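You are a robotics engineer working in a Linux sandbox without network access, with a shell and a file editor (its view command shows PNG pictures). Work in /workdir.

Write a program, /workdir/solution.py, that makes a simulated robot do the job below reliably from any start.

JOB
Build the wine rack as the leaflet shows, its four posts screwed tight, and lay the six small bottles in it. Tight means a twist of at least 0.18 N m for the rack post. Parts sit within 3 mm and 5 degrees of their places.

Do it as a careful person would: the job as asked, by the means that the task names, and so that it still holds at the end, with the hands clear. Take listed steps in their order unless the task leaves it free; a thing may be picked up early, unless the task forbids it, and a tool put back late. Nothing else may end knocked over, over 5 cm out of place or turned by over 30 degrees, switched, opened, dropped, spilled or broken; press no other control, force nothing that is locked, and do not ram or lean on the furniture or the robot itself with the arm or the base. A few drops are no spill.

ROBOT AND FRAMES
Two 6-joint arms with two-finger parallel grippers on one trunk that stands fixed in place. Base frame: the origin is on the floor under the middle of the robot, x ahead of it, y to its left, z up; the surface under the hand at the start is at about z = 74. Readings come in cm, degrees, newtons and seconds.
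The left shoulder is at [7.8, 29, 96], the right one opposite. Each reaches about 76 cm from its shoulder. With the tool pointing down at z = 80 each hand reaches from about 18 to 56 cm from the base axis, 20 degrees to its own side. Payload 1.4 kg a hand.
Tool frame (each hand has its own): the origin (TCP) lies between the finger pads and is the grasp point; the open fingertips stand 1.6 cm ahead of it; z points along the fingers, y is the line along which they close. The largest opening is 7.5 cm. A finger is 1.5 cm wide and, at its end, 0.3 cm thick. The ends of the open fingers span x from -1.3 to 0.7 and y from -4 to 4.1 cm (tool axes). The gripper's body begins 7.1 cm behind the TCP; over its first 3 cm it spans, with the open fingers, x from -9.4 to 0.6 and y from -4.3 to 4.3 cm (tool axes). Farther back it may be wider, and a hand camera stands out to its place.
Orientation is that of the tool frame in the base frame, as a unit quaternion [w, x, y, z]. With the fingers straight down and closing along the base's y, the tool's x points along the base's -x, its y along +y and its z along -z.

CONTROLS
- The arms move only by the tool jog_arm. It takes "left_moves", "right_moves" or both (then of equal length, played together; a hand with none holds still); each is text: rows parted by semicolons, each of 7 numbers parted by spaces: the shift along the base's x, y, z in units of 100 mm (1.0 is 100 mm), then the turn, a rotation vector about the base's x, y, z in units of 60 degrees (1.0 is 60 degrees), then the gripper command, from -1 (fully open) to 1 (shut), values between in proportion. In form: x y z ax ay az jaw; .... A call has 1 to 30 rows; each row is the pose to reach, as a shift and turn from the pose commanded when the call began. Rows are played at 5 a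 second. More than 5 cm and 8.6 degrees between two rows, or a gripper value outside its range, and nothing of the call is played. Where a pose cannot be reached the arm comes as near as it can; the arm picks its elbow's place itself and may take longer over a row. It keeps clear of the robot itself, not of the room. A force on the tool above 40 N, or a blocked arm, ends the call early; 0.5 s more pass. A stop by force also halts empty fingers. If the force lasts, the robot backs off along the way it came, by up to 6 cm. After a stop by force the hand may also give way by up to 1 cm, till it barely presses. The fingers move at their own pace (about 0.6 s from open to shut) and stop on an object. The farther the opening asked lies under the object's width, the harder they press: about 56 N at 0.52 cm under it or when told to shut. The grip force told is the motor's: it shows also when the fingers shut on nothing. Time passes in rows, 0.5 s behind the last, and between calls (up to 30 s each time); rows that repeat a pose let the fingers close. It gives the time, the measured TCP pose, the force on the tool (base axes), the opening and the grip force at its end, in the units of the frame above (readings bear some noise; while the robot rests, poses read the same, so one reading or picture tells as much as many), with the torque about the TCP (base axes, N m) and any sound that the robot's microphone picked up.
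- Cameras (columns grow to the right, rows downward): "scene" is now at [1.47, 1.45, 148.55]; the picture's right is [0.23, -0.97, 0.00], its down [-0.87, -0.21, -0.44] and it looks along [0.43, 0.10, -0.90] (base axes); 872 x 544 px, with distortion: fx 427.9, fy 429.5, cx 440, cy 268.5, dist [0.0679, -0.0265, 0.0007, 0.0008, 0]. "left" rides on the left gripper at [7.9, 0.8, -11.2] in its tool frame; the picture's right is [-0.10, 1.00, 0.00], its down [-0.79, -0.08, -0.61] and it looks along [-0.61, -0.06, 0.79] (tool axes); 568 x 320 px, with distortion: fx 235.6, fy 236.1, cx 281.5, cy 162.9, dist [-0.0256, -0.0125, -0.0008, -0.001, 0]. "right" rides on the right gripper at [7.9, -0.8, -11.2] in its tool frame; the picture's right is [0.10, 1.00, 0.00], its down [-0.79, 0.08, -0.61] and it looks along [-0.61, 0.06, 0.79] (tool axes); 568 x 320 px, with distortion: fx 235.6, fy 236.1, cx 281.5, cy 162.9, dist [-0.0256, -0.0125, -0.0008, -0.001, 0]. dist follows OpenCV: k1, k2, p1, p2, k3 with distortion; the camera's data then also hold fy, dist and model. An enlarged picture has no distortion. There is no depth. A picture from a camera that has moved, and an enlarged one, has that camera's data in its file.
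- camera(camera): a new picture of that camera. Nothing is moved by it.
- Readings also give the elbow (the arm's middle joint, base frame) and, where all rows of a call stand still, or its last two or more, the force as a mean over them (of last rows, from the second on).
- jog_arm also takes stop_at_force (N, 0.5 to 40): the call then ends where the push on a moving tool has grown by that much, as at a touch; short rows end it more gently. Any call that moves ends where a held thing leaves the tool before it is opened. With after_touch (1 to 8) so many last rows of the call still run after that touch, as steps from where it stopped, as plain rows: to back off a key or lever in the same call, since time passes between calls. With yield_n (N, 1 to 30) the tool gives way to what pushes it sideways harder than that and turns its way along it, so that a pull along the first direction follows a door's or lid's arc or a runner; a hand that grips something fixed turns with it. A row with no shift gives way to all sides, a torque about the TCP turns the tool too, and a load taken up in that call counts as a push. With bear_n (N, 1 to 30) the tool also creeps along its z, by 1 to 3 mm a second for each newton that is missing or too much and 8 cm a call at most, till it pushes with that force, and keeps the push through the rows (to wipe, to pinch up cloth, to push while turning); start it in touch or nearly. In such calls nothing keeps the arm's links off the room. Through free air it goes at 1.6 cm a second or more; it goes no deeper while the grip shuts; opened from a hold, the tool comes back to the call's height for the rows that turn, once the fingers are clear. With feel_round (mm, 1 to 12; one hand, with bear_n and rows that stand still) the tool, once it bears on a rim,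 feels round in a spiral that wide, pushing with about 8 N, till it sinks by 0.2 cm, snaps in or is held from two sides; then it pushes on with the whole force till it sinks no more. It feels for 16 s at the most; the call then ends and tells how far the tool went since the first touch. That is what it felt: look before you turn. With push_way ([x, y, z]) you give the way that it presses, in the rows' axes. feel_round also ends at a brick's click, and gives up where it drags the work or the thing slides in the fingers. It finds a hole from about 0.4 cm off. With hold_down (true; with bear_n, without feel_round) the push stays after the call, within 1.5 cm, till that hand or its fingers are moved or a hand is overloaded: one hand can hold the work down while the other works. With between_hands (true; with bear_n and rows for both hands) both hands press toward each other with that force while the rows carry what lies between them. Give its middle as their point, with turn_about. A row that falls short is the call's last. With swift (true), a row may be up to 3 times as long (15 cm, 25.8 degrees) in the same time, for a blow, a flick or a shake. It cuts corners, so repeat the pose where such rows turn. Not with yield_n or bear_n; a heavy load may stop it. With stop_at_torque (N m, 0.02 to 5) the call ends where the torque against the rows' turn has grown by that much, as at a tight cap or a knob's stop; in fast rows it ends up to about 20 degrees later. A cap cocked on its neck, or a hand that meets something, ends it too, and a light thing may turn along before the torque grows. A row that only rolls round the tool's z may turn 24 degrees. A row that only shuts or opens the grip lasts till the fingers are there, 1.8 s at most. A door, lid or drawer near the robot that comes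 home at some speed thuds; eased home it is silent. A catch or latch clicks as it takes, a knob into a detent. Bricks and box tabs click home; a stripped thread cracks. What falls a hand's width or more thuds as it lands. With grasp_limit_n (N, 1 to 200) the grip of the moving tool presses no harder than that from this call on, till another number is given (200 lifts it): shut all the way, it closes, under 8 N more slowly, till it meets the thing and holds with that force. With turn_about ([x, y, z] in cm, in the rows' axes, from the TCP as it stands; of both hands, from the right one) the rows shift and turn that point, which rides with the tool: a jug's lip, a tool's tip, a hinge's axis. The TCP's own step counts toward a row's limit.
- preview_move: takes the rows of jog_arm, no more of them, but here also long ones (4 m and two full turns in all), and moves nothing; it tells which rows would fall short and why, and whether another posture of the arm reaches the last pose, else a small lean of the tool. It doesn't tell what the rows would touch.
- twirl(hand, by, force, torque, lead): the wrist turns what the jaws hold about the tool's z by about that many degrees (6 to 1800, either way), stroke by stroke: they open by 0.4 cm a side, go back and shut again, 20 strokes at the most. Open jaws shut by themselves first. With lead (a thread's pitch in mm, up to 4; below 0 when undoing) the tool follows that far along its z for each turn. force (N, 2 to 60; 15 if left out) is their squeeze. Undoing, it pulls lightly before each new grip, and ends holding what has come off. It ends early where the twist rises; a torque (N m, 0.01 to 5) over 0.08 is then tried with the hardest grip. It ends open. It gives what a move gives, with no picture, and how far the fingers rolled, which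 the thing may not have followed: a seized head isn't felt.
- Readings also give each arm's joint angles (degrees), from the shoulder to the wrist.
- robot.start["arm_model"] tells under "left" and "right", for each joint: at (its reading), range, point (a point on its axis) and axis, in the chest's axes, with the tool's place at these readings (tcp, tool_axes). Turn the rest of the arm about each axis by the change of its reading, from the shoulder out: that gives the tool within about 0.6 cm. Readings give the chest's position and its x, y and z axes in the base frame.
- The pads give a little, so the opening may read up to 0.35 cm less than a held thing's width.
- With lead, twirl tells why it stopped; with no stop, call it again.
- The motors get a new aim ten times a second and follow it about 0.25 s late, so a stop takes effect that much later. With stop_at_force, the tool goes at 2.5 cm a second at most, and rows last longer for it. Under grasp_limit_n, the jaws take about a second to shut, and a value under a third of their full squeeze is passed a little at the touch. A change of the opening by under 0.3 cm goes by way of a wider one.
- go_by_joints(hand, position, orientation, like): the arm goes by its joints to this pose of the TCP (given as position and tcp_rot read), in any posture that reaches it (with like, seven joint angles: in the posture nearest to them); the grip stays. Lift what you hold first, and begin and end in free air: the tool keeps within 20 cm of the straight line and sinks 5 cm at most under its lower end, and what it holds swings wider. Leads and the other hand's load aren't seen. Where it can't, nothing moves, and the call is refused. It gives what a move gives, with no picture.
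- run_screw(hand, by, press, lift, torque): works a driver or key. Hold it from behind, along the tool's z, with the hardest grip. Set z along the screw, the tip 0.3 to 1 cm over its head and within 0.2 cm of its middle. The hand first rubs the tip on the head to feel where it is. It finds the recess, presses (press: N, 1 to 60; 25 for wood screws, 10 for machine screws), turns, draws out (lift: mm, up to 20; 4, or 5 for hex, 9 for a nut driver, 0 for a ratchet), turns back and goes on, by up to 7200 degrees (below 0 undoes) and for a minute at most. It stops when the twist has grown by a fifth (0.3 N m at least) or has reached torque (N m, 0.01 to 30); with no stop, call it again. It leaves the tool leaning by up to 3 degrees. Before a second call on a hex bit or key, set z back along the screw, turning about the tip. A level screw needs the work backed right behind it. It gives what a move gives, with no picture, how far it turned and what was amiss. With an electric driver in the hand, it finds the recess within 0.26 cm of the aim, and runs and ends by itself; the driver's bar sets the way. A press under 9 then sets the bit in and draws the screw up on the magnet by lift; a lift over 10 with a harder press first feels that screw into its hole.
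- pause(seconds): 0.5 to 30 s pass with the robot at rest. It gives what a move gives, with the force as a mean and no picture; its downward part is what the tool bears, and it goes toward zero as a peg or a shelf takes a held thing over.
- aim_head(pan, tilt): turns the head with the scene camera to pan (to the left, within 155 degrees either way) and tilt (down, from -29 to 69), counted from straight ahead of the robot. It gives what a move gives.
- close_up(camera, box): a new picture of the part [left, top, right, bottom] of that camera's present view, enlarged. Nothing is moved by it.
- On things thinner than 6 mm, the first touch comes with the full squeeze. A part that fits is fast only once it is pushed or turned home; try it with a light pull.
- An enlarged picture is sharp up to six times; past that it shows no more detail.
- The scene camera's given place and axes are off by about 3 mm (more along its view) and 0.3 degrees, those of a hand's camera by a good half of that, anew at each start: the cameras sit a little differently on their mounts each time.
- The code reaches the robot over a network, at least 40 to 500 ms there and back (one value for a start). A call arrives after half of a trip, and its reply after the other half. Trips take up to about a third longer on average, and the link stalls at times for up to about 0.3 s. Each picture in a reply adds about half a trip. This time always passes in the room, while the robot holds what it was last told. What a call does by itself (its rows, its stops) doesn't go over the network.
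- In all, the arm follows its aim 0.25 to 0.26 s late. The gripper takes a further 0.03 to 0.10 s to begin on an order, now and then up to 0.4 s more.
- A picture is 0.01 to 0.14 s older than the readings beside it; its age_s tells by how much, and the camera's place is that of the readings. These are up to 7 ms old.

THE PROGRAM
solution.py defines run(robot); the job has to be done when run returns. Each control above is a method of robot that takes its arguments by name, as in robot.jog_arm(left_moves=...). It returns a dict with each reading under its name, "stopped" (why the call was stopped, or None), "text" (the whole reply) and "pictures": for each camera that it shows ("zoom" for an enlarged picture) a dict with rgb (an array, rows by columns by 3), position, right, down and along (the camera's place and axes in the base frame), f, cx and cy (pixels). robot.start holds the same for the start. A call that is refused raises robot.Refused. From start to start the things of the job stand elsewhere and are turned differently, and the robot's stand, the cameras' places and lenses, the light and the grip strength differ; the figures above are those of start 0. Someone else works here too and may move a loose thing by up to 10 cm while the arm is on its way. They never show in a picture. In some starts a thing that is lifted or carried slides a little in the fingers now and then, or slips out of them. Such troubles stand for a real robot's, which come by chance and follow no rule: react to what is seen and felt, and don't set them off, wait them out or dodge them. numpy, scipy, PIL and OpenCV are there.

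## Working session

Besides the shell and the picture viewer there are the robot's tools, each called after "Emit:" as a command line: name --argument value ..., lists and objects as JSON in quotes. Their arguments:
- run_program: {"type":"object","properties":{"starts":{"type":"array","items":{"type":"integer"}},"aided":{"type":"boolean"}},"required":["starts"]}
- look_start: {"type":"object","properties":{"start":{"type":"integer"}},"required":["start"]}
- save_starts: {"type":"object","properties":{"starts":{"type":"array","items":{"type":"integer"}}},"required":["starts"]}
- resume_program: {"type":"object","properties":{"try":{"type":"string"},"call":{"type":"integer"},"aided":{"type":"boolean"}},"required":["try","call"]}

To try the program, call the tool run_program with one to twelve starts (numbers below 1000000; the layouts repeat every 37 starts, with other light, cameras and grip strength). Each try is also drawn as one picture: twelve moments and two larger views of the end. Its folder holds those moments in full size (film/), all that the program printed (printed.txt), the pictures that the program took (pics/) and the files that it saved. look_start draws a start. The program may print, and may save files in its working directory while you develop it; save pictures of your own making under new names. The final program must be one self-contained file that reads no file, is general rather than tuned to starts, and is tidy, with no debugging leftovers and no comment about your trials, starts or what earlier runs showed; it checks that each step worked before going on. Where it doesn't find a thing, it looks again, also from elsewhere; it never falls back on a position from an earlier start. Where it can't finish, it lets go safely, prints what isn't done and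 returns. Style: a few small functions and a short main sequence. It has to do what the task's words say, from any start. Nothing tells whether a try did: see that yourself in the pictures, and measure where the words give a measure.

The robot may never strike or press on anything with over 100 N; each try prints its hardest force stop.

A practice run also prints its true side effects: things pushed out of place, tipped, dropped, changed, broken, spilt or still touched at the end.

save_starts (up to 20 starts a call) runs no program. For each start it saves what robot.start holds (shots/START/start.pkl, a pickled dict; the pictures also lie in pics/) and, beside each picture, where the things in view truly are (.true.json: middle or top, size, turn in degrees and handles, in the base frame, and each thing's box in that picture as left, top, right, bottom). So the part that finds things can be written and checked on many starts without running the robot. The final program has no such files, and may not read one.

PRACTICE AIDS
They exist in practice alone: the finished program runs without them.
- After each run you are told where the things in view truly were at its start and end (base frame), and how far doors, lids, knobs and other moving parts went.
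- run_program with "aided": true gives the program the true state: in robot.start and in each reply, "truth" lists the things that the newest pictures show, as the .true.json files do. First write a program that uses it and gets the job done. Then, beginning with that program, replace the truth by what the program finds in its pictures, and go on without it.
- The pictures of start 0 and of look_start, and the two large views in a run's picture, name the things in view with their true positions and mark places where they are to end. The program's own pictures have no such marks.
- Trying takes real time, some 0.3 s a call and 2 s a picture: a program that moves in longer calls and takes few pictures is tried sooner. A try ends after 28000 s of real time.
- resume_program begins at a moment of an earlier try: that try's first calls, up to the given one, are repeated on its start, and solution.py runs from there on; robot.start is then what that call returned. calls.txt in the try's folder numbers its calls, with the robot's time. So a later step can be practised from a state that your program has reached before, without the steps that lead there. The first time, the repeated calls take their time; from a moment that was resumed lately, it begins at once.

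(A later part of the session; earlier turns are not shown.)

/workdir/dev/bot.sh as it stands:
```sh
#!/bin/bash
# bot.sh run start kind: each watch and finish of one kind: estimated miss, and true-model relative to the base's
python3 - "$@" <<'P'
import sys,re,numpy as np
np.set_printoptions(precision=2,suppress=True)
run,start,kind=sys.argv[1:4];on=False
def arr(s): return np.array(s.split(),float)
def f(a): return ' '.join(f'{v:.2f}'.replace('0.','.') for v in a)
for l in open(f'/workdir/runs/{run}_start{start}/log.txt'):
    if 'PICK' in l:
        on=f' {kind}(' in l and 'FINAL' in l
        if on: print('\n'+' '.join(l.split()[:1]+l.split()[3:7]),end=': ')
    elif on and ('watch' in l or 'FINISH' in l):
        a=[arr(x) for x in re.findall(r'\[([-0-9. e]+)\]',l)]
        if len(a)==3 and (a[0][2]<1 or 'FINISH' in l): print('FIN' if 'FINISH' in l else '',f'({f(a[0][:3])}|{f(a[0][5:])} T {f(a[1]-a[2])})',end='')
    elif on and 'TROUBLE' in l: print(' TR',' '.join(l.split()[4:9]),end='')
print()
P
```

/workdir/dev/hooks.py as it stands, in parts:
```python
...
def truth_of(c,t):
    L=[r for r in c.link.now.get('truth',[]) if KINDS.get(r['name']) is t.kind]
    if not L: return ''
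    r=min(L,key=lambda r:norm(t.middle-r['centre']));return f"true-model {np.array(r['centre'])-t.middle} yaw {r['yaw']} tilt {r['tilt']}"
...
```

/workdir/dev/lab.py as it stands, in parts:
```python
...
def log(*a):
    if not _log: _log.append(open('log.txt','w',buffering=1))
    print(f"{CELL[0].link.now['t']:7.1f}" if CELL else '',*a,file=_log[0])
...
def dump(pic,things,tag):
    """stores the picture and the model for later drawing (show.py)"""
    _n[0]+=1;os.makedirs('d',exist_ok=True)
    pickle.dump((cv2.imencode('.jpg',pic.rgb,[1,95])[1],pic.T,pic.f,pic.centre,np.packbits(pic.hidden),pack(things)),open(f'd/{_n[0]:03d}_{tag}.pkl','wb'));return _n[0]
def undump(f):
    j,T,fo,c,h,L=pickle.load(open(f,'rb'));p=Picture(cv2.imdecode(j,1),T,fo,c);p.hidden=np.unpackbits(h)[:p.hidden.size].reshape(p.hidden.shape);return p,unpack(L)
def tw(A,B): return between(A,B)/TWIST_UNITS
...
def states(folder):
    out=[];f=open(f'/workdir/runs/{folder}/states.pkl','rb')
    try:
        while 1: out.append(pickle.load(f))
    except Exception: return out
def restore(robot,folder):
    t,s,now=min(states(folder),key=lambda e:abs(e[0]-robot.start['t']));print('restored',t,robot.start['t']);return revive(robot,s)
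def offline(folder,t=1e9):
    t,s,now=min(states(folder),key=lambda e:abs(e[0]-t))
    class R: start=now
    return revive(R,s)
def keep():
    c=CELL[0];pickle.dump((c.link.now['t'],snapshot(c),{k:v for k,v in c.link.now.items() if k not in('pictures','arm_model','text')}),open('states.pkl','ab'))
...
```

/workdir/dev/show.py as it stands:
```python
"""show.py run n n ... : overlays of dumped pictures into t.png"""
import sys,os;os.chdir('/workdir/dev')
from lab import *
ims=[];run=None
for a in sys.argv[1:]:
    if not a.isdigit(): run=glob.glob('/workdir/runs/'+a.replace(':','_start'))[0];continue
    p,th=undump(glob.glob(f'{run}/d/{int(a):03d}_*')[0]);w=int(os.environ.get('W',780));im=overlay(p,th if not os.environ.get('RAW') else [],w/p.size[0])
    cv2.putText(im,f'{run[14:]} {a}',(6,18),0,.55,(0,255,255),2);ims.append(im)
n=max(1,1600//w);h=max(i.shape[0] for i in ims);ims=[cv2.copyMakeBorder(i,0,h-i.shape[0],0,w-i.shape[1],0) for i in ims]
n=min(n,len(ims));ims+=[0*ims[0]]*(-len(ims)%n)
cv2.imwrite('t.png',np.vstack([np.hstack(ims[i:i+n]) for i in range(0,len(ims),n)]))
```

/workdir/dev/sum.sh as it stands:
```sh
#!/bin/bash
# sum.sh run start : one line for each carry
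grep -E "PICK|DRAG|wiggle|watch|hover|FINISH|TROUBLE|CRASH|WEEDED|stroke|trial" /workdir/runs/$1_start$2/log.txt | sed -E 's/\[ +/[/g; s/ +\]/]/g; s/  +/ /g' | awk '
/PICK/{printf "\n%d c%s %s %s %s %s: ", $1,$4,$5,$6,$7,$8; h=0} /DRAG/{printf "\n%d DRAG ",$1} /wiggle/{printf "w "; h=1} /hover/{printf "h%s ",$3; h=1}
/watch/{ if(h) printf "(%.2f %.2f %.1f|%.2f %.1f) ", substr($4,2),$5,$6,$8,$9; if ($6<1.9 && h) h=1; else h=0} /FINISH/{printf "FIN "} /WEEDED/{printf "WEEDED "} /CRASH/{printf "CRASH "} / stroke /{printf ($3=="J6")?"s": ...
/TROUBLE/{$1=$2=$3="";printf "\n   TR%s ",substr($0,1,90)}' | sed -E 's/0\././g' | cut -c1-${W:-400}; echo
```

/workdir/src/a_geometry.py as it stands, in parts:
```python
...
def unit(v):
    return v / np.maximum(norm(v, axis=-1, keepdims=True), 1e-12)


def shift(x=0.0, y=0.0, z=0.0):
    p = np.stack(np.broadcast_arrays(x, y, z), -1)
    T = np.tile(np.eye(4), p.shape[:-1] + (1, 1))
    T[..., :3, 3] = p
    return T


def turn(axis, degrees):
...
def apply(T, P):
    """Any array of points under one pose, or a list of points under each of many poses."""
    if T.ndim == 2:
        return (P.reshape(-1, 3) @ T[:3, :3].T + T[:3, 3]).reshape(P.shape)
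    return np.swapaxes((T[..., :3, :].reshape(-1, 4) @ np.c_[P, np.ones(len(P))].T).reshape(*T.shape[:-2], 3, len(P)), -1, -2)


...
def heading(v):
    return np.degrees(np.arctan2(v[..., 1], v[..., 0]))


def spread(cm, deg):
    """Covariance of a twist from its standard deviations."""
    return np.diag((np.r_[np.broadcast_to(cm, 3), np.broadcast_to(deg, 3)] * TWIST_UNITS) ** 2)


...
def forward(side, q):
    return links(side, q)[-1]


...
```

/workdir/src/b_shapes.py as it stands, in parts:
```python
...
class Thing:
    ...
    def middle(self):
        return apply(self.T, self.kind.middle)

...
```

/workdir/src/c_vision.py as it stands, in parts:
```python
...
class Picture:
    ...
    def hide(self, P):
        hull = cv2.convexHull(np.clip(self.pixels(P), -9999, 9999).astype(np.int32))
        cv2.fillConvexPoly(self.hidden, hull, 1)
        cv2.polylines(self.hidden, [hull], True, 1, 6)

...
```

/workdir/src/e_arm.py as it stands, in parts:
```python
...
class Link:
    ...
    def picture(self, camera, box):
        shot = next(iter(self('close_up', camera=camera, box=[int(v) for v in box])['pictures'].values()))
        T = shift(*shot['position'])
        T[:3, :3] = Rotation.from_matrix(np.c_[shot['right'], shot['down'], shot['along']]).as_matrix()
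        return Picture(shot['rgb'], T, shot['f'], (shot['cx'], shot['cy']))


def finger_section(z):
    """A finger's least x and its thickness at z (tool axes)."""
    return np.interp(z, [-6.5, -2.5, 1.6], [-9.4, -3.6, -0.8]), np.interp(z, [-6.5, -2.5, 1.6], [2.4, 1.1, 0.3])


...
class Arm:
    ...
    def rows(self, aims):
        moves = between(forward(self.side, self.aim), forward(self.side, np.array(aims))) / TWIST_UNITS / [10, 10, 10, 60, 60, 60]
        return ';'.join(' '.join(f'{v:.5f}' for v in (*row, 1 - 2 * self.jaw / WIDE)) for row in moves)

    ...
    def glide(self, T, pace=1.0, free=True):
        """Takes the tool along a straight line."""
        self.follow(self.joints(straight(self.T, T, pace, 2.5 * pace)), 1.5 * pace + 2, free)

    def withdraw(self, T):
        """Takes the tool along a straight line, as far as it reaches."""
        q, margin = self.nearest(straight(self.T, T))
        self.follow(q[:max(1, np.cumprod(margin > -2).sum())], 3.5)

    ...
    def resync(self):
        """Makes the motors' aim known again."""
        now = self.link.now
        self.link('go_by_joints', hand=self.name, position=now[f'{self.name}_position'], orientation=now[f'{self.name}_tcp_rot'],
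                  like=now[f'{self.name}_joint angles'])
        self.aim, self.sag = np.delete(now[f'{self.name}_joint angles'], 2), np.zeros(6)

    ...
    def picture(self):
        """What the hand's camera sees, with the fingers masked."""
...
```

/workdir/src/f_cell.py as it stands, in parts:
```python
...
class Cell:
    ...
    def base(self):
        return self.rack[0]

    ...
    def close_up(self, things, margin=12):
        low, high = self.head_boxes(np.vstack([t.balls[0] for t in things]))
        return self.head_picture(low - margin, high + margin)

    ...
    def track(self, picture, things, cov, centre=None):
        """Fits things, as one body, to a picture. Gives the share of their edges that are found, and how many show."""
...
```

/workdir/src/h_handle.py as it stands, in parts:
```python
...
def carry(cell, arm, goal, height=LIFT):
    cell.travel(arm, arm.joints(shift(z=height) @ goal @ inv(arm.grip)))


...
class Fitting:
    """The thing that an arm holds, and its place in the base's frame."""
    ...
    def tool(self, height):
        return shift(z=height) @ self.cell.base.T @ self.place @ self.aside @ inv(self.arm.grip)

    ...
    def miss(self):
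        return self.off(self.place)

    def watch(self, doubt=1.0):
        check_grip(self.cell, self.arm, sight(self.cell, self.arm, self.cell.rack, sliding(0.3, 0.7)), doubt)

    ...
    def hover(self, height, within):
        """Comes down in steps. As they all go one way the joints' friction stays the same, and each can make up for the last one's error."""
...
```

```bash
cd /workdir; W=300 dev/sum.sh 022 63 | sed -n 4,5p | cut -c1-200; awk '$1+0>=255 && $1+0<=270' runs/022_start63/log.txt | grep -E "watch|hover" | cut -c1-150; grep -E " 2(5[5-9]|6[0-9])\.[0-9]" runs/022_start63/calls.txt | cut -c1-80 | head -12
cat > solution.py <<'E'
import sys;sys.path.insert(0,'/workdir/dev')
import lab,traceback
from lab import *
def run(robot):
    c=restore(robot,'022_start63');arm=[a for a in c.arms if a.held][0];post=arm.held
    slot=min([shift(x,y,SLAB+TAB) for x,y,_ in STUDS],key=lambda s:norm((c.base.T@s)[:2,3]-post.middle[:2]))
    place=slot@turn('z',heading((inv(c.base.T)@post.T)[:3,0]));f=Fitting(c,arm,place)
    def zoom():
        p=c.link.picture(arm.name,(200,70,370,260)) ;p.T=arm.T@inv(forward(arm.side,arm.reading))@p.T
        h=c.close_up([post],6);log('ZOOM',dump(p,c.things,'zoom'),dump(h,c.things,'head'),p.size,p.f,h.size,h.f)
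    try:
        for off in [(0,0),(.3,0),(0,.3),(-.3,0),(0,-.3),(.3,.3),(-.3,-.3),(0,0)]:
            f.aside=shift(*off);f.hover(1.4,.12);zoom()
            arm.glide(f.tool(.8),.5,free=False);f.watch(2);z=arm.T[2,3];t=c.link.now['t'];m0=f.miss[0]
            r=c.link('jog_arm',**{f'{arm.name}_moves':arm.rows([arm.aim]*3)},bear_n=8,feel_round=5,push_way=[0,0,-1])
            odd=[l for l in r['text'].split('\n') if l and not l.startswith(('t:','left_','right_','chest','head','truth')) and 'joints allow' not in l]
            arm.carry();z1=arm.T[2,3];t1=c.link.now['t'];arm.resync();f.watch(2)
            print(off,m0,f'dz {z1-z:.2f} {arm.T[2,3]-z:.2f} in {t1-t:.1f}s',f.miss[0],truth_of(c,post)[11:],truth_of(c,c.base)[11:],odd)
            zoom();arm.withdraw(shift(z=2.5)@arm.T)
    except Exception: print(traceback.format_exc())
    keep()
E
```

```text
205 c120 l post(20,10,79.0) g3 cost: 
240 c141 l post(25,14,78.9) g0 cost: h9 (.00 .02 .3|.11 .3) sssssssSFIN 
  263.8  watch miss [-0.07 -0.05  5.06 -0.04 -0.07  5.06] true-model [-0.22 -0.09  0.05] yaw -174.0 tilt 0 | base true-model [-0.27 -0.16 -0.07] yaw -
  266.2  watch miss [-0.11  0.15  3.23 -0.03  0.16  3.23] true-model [-0.24 -0.11  0.08] yaw -172.0 tilt 0 | base true-model [-0.28 -0.17 -0.07] yaw -
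150 256.5 s jog_arm
151 258.2 s jog_arm
152 260.4 s jog_arm
153 260.7 s close_up
154 263.8 s jog_arm
155 264.1 s close_up
156 266.2 s jog_arm
157 266.5 s close_up
158 268.3 s jog_arm
159 269.5 s jog_arm
```

Emit:
resume_program --try "022_start63" --call 158 --aided true

```text
start 63: the program ran to its end; ended at 515 s after 124 calls; force stops 0; side effects: wr post is still touched; picture: runs/023_start63/film.png
truly, at the start (base frame, cm): slate base middle [37.5, -2.5, 76.1], turned -90.0 degrees; neck rail middle [35.0, 18.5, 76.6], turned 0.0 degrees; bottle rail middle [35.0, 23.7, 76.2], turned 0.0 degrees; cross tie middle [43.5, 29.5, 75.4], turned 0.0 degrees; small merlot bottle middle [22.1, 41.3, 84.0], turned -64.0 degrees; small merlot bottle middle [38.9, 47.1, 83.2], turned -102.0 degrees; small merlot bottle middle [39.8, 39.5, 84.0], turned -66.0 degrees; neck rail middle [35.0, -23.5, 76.6], turned 0.0 degrees; bottle rail middle [32.4, -33.6, 76.2], turned 167.0 degrees; cross tie middle [50.5, -10.6, 74.6], turned -89.0 degrees; small merlot bottle middle [27.5, -44.0, 84.0], turned -11.0 degrees; small merlot bottle middle [37.1, -60.7, 76.3], turned -177.0 degrees; small merlot bottle middle [48.3, -53.1, 83.2], turned 27.0 degrees; rack post middle [50.2, 48.7, 75.3], turned -3.0 degrees; rack post middle [19.6, 9.5, 79.0], turned 94.0 degrees; rack post middle [58.4, -36.8, 75.3], turned -85.0 degrees
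truly, at the end (base frame, cm): slate base middle [37.3, -2.5, 76.1], turned -89.0 degrees; neck rail middle [31.8, -2.5, 77.5], turned -89.0 degrees; bottle rail middle [42.8, -2.4, 77.0], turned -89.0 degrees; cross tie middle [43.5, 29.5, 75.4], turned 0.0 degrees; small merlot bottle middle [22.1, 41.3, 84.0], turned -64.0 degrees; small merlot bottle middle [38.9, 47.1, 83.2], turned -102.0 degrees; small merlot bottle middle [39.8, 39.5, 84.0], turned -66.0 degrees; neck rail middle [35.0, -23.5, 76.6], turned 0.0 degrees; bottle rail middle [32.4, -33.6, 76.2], turned 167.0 degrees; cross tie middle [50.5, -10.6, 74.6], turned -89.0 degrees; small merlot bottle middle [27.5, -44.0, 84.0], turned -11.0 degrees; small merlot bottle middle [37.1, -60.7, 76.3], turned -177.0 degrees; small merlot bottle middle [48.3, -53.1, 83.2], turned 27.0 degrees; rack post middle [50.2, 48.7, 75.3], turned -3.0 degrees; rack post middle [31.6, 10.9, 85.2], turned -164.0 degrees; rack post middle [58.4, -36.8, 75.3], turned -85.0 degrees
restored 268.3 268.3
(0, 0) [ 0.   -0.07  0.79] dz -0.37 -0.41 in 18.5s [-0.01 -0.03  0.46] [-0.22 -0.12  0.01] yaw -169.0 tilt 0 [-0.29 -0.14 -0.05] yaw -90.0 tilt 0 ['the left tool went since the first touch: [0.0, -0.02, -0.06]']
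(0.3, 0) [-0.19 -0.2   1.08] dz -0.58 -0.56 in 15.0s [-0.01 -0.06  0.47] [-0.28 -0.13  0.01] yaw -167.0 tilt 0 [-0.37 -0.16 -0.05] yaw -90.0 tilt 0 ['the left tool went since the first touch: [0.03, -0.14, -0.62]', 'stopped in row 3 (left hand): it sank and bears again, or is held from two sides; the commanded pose is now the measured one']
(0, 0.3) [ 0.3  -0.21  1.02] dz -0.02 0.02 in 18.3s [ 0.39 -0.03  0.96] [-0.49 -0.09  0.13] yaw -165.0 tilt 3 [-0.45 -0.15 -0.05] yaw -89.0 tilt 0 ['the left tool went since the first touch: [-0.07, -0.16, -0.01]']
(-0.3, 0) [0.21 0.31 1.07] dz 0.06 0.02 in 18.0s [0.3  0.39 1.12] [-0.37 -0.17  0.07] yaw -165.0 tilt 2 [-0.43 -0.14 -0.04] yaw -89.0 tilt 0 ['the left tool went since the first touch: [-0.06, -0.18, 0.01]']
(0, -0.3) [-0.22  0.17  1.09] dz 0.04 0.02 in 18.0s [-0.16  0.27  1.15] [-0.33 -0.16  0.05] yaw -164.0 tilt 2 [-0.42 -0.14 -0.03] yaw -89.0 tilt 0 ['the left tool went since the first touch: [-0.04, -0.18, 0.02]']
(0.3, 0.3) [ 0.11 -0.43  1.07] dz -0.00 -0.03 in 17.9s [ 0.17 -0.3   1.05] [-0.3  -0.08  0.03] yaw -163.0 tilt 2 [-0.4  -0.13 -0.03] yaw -89.0 tilt 0 ['the left tool went since the first touch: [-0.03, -0.17, -0.02]']
(-0.3, -0.3) [-0.12  0.59  1.07] dz 0.05 0.08 in 17.8s [-0.03  0.7   1.09] [-0.3  -0.12  0.11] yaw -165.0 tilt 2 [-0.4  -0.12 -0.03] yaw -89.0 tilt 0 ['the left tool went since the first touch: [-0.02, -0.17, 0.02]']
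(0, 0) [0.02 0.   0.85] dz -0.45 -0.41 in 18.8s [-0.01 -0.07  0.46] [-0.26 -0.16  0.03] yaw -164.0 tilt 0 [-0.29 -0.12 -0.03] yaw -89.0 tilt 0 ['the left tool went since the first touch: [0.02, -0.03, -0.07]']
```

```bash
cd /workdir/dev; grep ZOOM ../runs/023_start63/log.txt | head -5; python show.py 023:63 $(grep ZOOM ../runs/023_start63/log.txt | sed -n '1p;2p' | awk '{print $3,$4}')
```

```text
  274.2 ZOOM 4 5 [568 319] 392.6 [872 545] 2055.1
  295.9 ZOOM 12 13 [568 319] 392.6 [872 545] 2056.4
  305.0 ZOOM 17 18 [568 319] 392.6 [872 545] 2055.1
  323.2 ZOOM 25 26 [568 319] 392.6 [872 545] 2054.6
  332.2 ZOOM 30 31 [568 319] 392.6 [872 545] 2053.7
```

View /workdir/dev/t.png

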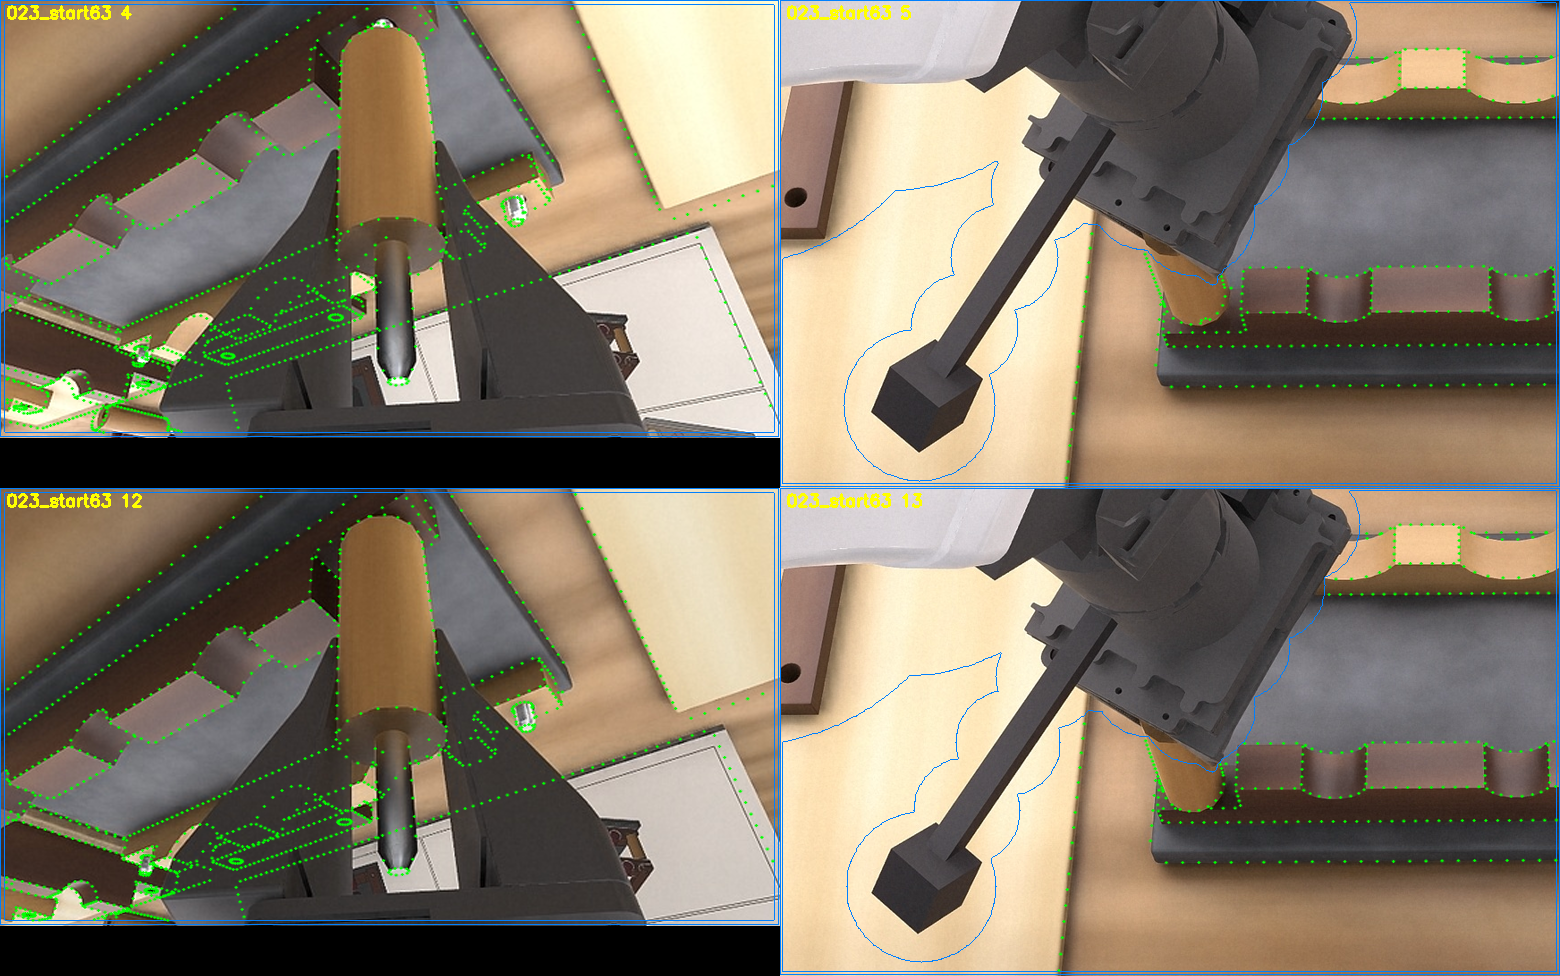

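```bash
cd /workdir/dev; for k in "bottle rail" "neck rail" "cross tie" bottle; do echo "$k: $(python t17.py 022 "$k" | sed -E 's/\[ +/[/g; s/ +\]/]/g; s/  +/ /g; s/0\././g; s/ first.*//; s/ err.tool. med//' | awk '{printf "%s:%s%s,%s,%s ",$1,$3,$4,$5,$6}')"; done; cat > t23.py <<'E'
from lab import *
S=states('023_start63');import re
Z=[(float(l.split()[0]),int(l.split()[2]),int(l.split()[3])) for l in open('/workdir/runs/023_start63/log.txt') if 'ZOOM' in l]
for t,z,h in Z[:10]:
    p,th=undump(glob.glob(f'/workdir/runs/023_start63/d/{z:03d}_*')[0]);c=offline('023_start63',t);arm=[a for a in c.arms if a.held][0];c.things=th
    post=min([x for x in th if x.kind is POST],key=lambda x:norm(x.middle-arm.T[:3,3]));T0=post.T;ray=unit(post.middle-p.eye);out=[]
    for way in (-1,1):
        for ends in ((1.7,-2.5),(-2.5,-7.1)):
            p.hide(apply(arm.T,np.array([(x,way*(arm.width/2+y),z) for z in ends for back,thick in [finger_section(z)] for x in (.7,back) for y in (0,thick)])))
    for d in (-.8,0,.8):
        post.T=shift(*ray*d)@T0;axes=np.kron(np.eye(2),arm.T[:3,:3])
        s=c.track(p,[post],axes@spread([.6,.25,.6],[.7,5,.7])@axes.T,arm.T[:3,3]);e=apply(post.T,np.zeros(3))-T0[:3,3]
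        out.append(f'{e@ray:+.2f} {tw(T0,post.T)[3:]} {s[0]:.2f}/{s[1]:.0f}')
    print(t,*out,sep=' | ')
E
python t23.py
```

```text
bottle rail: 37:4[.02,-.01,-.16] 38:11[-.01,-.,-.04] 39:8[.37,.14,-.01] 39:5[-.09,.02,-.12] 39:12[.05,.37,-.18] 40:8[.11,.07,-.1] 41:4[-.01,-.01,.] 41:4[-.09,.07,.07] 44:20[.41,-.,-.14] 46:4[-.07,-.04,-.04] 46:6[.09,.01,-.25] 50:8[.27,-.08,-.06] 50:4[-.08,.01,-.1] 62:26[-.19,.03,.21] 62:7[.07,-.21,-.24] 62:17[.04,.05,.31] 62:5[-.17,-.18,-.08] 63:8[-.05,-.06,-.08] 63:6[-.26,.05,.2] 68:4[.06,.05,-.03] 68:4[.08,.09,-.02] 
neck rail: 37:4[.01,.08,-.02] 38:4[.08,-.03,-.06] 39:8[.12,.01,-.12] 39:4[-.01,.27,.02] 40:11[-.09,-.13,-.01] 41:4[-.01,.,-.14] 41:4[-.04,-.03,-.01] 44:5[.06,-.03,-.12] 46:4[.1,-.03,-.09] 46:4[-.25,-.02,.09] 50:6[-.09,.01,-.03] 50:4[-.02,.03,-.05] 62:11[.05,.08,.03] 62:5[.03,-.12,-.02] 62:6[.03,-.16,.01] 63:4[.04,.02,-.1] 63:8[-.28,.22,.02] 68:6[.04,-.06,-.07] 68:5[-.2,-.1,-.11] 
cross tie: 39:1[.1,-.08,-.08] 39:4[.14,-.03,-.02] 39:4[.03,-.04,-.16] 41:4[-.07,.01,-.15] 41:4[-.04,-.03,-.12] 46:4[-.07,-.05,-.07] 46:4[.18,-.1,-.2] 50:4[-.06,-.01,-.07] 50:4[-.,.13,-.13] 62:9[.,-.15,-.15] 62:3[.02,-.01,-.14] 63:4[.02,.11,-.] 63:5[.24,.19,-.29] 68:4[-.11,.04,-.07] 68:4[-.09,.05,-.19] 
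bottle: 39:3[-.,-.07,-.03] 39:3[-.17,-.04,.08] 39:3[-.02,-.07,-.09] 39:5[.08,-.08,-.05] 39:13[-.25,.05,.18] 39:4[-.05,-.06,-.08] 39:3[-.04,-.11,.01] 41:3[-.14,-.07,.06] 41:3[-.08,-.08,.02] 41:7[-.14,.02,-.09] 41:3[-.07,.02,-.05] 41:3[.02,.07,-.08] 41:3[.01,.11,-.06] 46:3[-.07,-.07,-.08] 46:3[-.06,-.08,-.05] 46:3[-.05,-.03,-.05] 46:3[-.06,-.07,-.03] 46:5[-.16,-.06,-.1] 46:13[.05,-.17,-.] 46:3[-.09,-.15,.07] 46:4[-.1,-.15,.09] 50:3[-.07,-.01,.06] 50:5[-.06,-.02,-.] 50:7[-.02,.01,.01] 50:3[-.03,.11,-.06] 50:3[-.1,.03,.05] 50:3[.01,-.03,-.13] 62:3[-.12,.01,.02] 62:4[-.08,.01,-.04] 62:7[-.01,-.03,-.08] 62:3[-.09,.01,.02] 62:3[-.06,-.02,-.06] 62:3[-.,-.01,-.04] 62:3[-.03,-.12,.] 63:3[-.13,.06,.04] 63:3[-.23,.,.06] 63:3[-.01,.12,-.02] 63:4[.11,.15,-.05] 63:3[.11,.07,-.1] 63:6[-.05,.07,.] 63:3[.13,.05,-.06] 63:4[-.01,.05,-.03] 68:3[-.07,-.01,-.03] 68:5[-.08,.04,.05] 68:5[-.05,.08,-.06] 68:3[-.1,.17,.03] 68:8[-.05,.11,-.13] 68:3[-.04,.04,-.15] 68:3[-.17,.08,.09] 
274.2 | -0.05 [-0.09 -0.32  1.22] 0.98/58 | -0.04 [-0.06 -0.28 -0.9 ] 0.98/58 | -0.04 [-0.09 -0.33 -0.37] 0.97/58
295.9 | -0.04 [-0.38 -0.57  0.29] 0.98/56 | -0.04 [-0.35 -0.51 -0.04] 0.98/56 | -0.04 [-0.32 -0.47 -0.28] 0.98/56
305.0 | +0.01 [-0.18 -0.52  0.19] 1.00/57 | +0.01 [-0.19 -0.54  0.01] 0.98/57 | +0.01 [-0.17 -0.52  0.22] 0.98/57
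323.2 | -0.00 [ 0.03 -0.12  0.15] 0.97/58 | -0.00 [ 0.03 -0.11 -0.02] 0.97/58 | -0.00 [ 0.06 -0.1  -0.16] 0.97/58
332.2 | -0.11 [-0.09 -0.1   0.01] 0.95/59 | -0.11 [-0.09 -0.08  0.06] 0.95/59 | -0.11 [-0.09 -0.08 -0.34] 0.95/59
353.8 | -0.18 [-0.42 -0.91 -0.64] 0.97/61 | -0.19 [-0.43 -0.9  -0.27] 0.97/61 | -0.18 [-0.42 -0.89 -0.57] 0.97/61
363.2 | -0.04 [-0.47 -0.76  0.57] 1.00/58 | -0.04 [-0.44 -0.73 -0.05] 1.00/58 | -0.04 [-0.44 -0.73 -0.17] 1.00/58
384.4 | -0.02 [-0.19 -0.28  0.72] 0.95/62 | -0.02 [-0.17 -0.27 -0.01] 0.95/61 | -0.02 [-0.18 -0.27  0.33] 0.95/61
393.4 | +0.04 [-0.18 -0.51  0.16] 1.00/57 | +0.04 [-0.18 -0.49 -0.21] 1.00/57 | +0.04 [-0.2  -0.53  0.35] 1.00/57
414.6 | +0.00 [-0.05 -0.26 -0.15] 0.98/61 | +0.00 [-0.03 -0.24  0.31] 0.97/62 | +0.00 [-0.04 -0.24 -0.2 ] 0.97/61
```

```bash
cd /workdir; for s in 39 62; do dev/bot.sh 022 $s "bottle rail" | cut -c1-330;  dev/bot.sh 022 $s "neck rail" | cut -c1-330; done | grep TR; for s in 39 62; do grep -B8 -E "TROUBLE.*rail does not sit" runs/022_start$s/log.txt | grep -E "watch|track.*rail" | sed -E 's/\[ +/[/g; s/ +\]/]/g; s/  +/ /g; s/0\././g' | cut -c1-200; done;  for s in 50 63; do grep -B5 -A0 -E "TROUBLE.*not where" runs/022_start$s/log.txt | grep -E "PICK|look|track" | sed -E 's/\[ +/[/g; s/ +\]/]/g; s/  +/ /g; s/0\././g; s/ off .* sup/ sup/' | cut -c1-200; done
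```

```text
368.4 182 l bottle rail(45,18,76.3):  (-.33 .11 .30|.36 T .15 -.21 -.07) TR the bottle rail does notFIN (-.29 .02 .44|.35 T -.02 -.11 -.33)
411.3 206 l bottle rail(40,29,76.2):  TR the bottle rail does not
2081.1 1075 l bottle rail(39,-22,76.3):  (-.00 .13 .95|-.16 T -.03 -.05 -.27) (-.17 .18 .34|.31 T -.11 -.12 -.19) TR the bottle rail does notFIN (-.14 .17 .61|.22 T -.13 -.10 -.28)
732.4 424 l neck rail(40,23,76.6):  TR the left arm was stopped:
762.1 443 r neck rail(39,-17,76.7):  (-.16 -.00 .44|1.66 T -.02 -.01 -.07) (-.17 .06 .16|1.68 T -.03 -.07 -.03) (-.16 .07 .18|1.70 T -.04 -.06 -.06) (-.12 .06 .16|.36 T -.04 -.03 -.10) TR the neck rail does notFIN (-.10 -.01 .41|.40 T -.06 .01 -.24)
 442.0 track 150 bottle rail(42,-6,77.2) 1 [.06 .09 -.03 .32 -.42 -.01] .94 102
 442.0 watch miss [-.33 .11 .3 -.33 -.06 .36] true-model [-.27 -.12 .01] yaw -85.0 tilt 2 | base true-model [-.42 .09 .08] yaw 95.0 tilt 0
 447.9 track 153 bottle rail(42,-6,77.3) 1 [-.01 .03 -.03 .34 .22 .04] .92 212
 848.6 track 287 neck rail(36,4,77.6) 1 [.05 -.06 .08 -.04 -.57 .08] .94 78
 848.6 watch miss [-.12 .06 .16 -.12 -.12 .36] true-model [.03 .03 -.15] yaw 9.0 tilt 2 | base true-model [.07 .06 -.05] yaw -9.0 tilt 0
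 855.0 track 290 neck rail(36,4,77.8) 1 [.02 -.04 .08 -.17 -.16 .01] .94 238
 222.1 track 660 bottle rail(47,4,86.0) 1 [.02 .02 -.07 .56 -.16 .1] .83 65
 222.1 watch miss [-.17 .18 .34 -.17 -.07 .31] true-model [-.05 .02 -.43] yaw -9.0 tilt 1 | base true-model [.06 .14 -.24] yaw -9.0 tilt 0
 2226.7 track 663 bottle rail(47,4,86.1) 1 [.01 .03 -.13 -.45 -.2 .1] .96 182
 1437.0 look r 374 ok moved [.08 .21 -.06 .49 .11 -.05] sup .82 273
 1437.0 track 375 cross tie(54,-52,74.5) 1 [.02 -.02 -.08 .18 .27 -.4] .99 136
 1439.0 look r 376 FAILED moved [. . . . . .] sup .32 254
 1439.0 track 377 cross tie(54,-52,74.5) 1 [. . . . . .] .28 144
 989.4 look l 199 ok moved [-.28 .2 .23 -.67 -.5 .1] sup .85 484
 989.4 track 200 post(50,49,75.2) 1 [.05 .04 -.1 .27 .08 -.8] .68 90
 991.7 look l 201 ok moved [-. -.01 .13 -.31 -1.08 -.05] sup .60 356
 991.7 track 202 post(50,49,75.2) 1 [. . . . . .] .22 78
```

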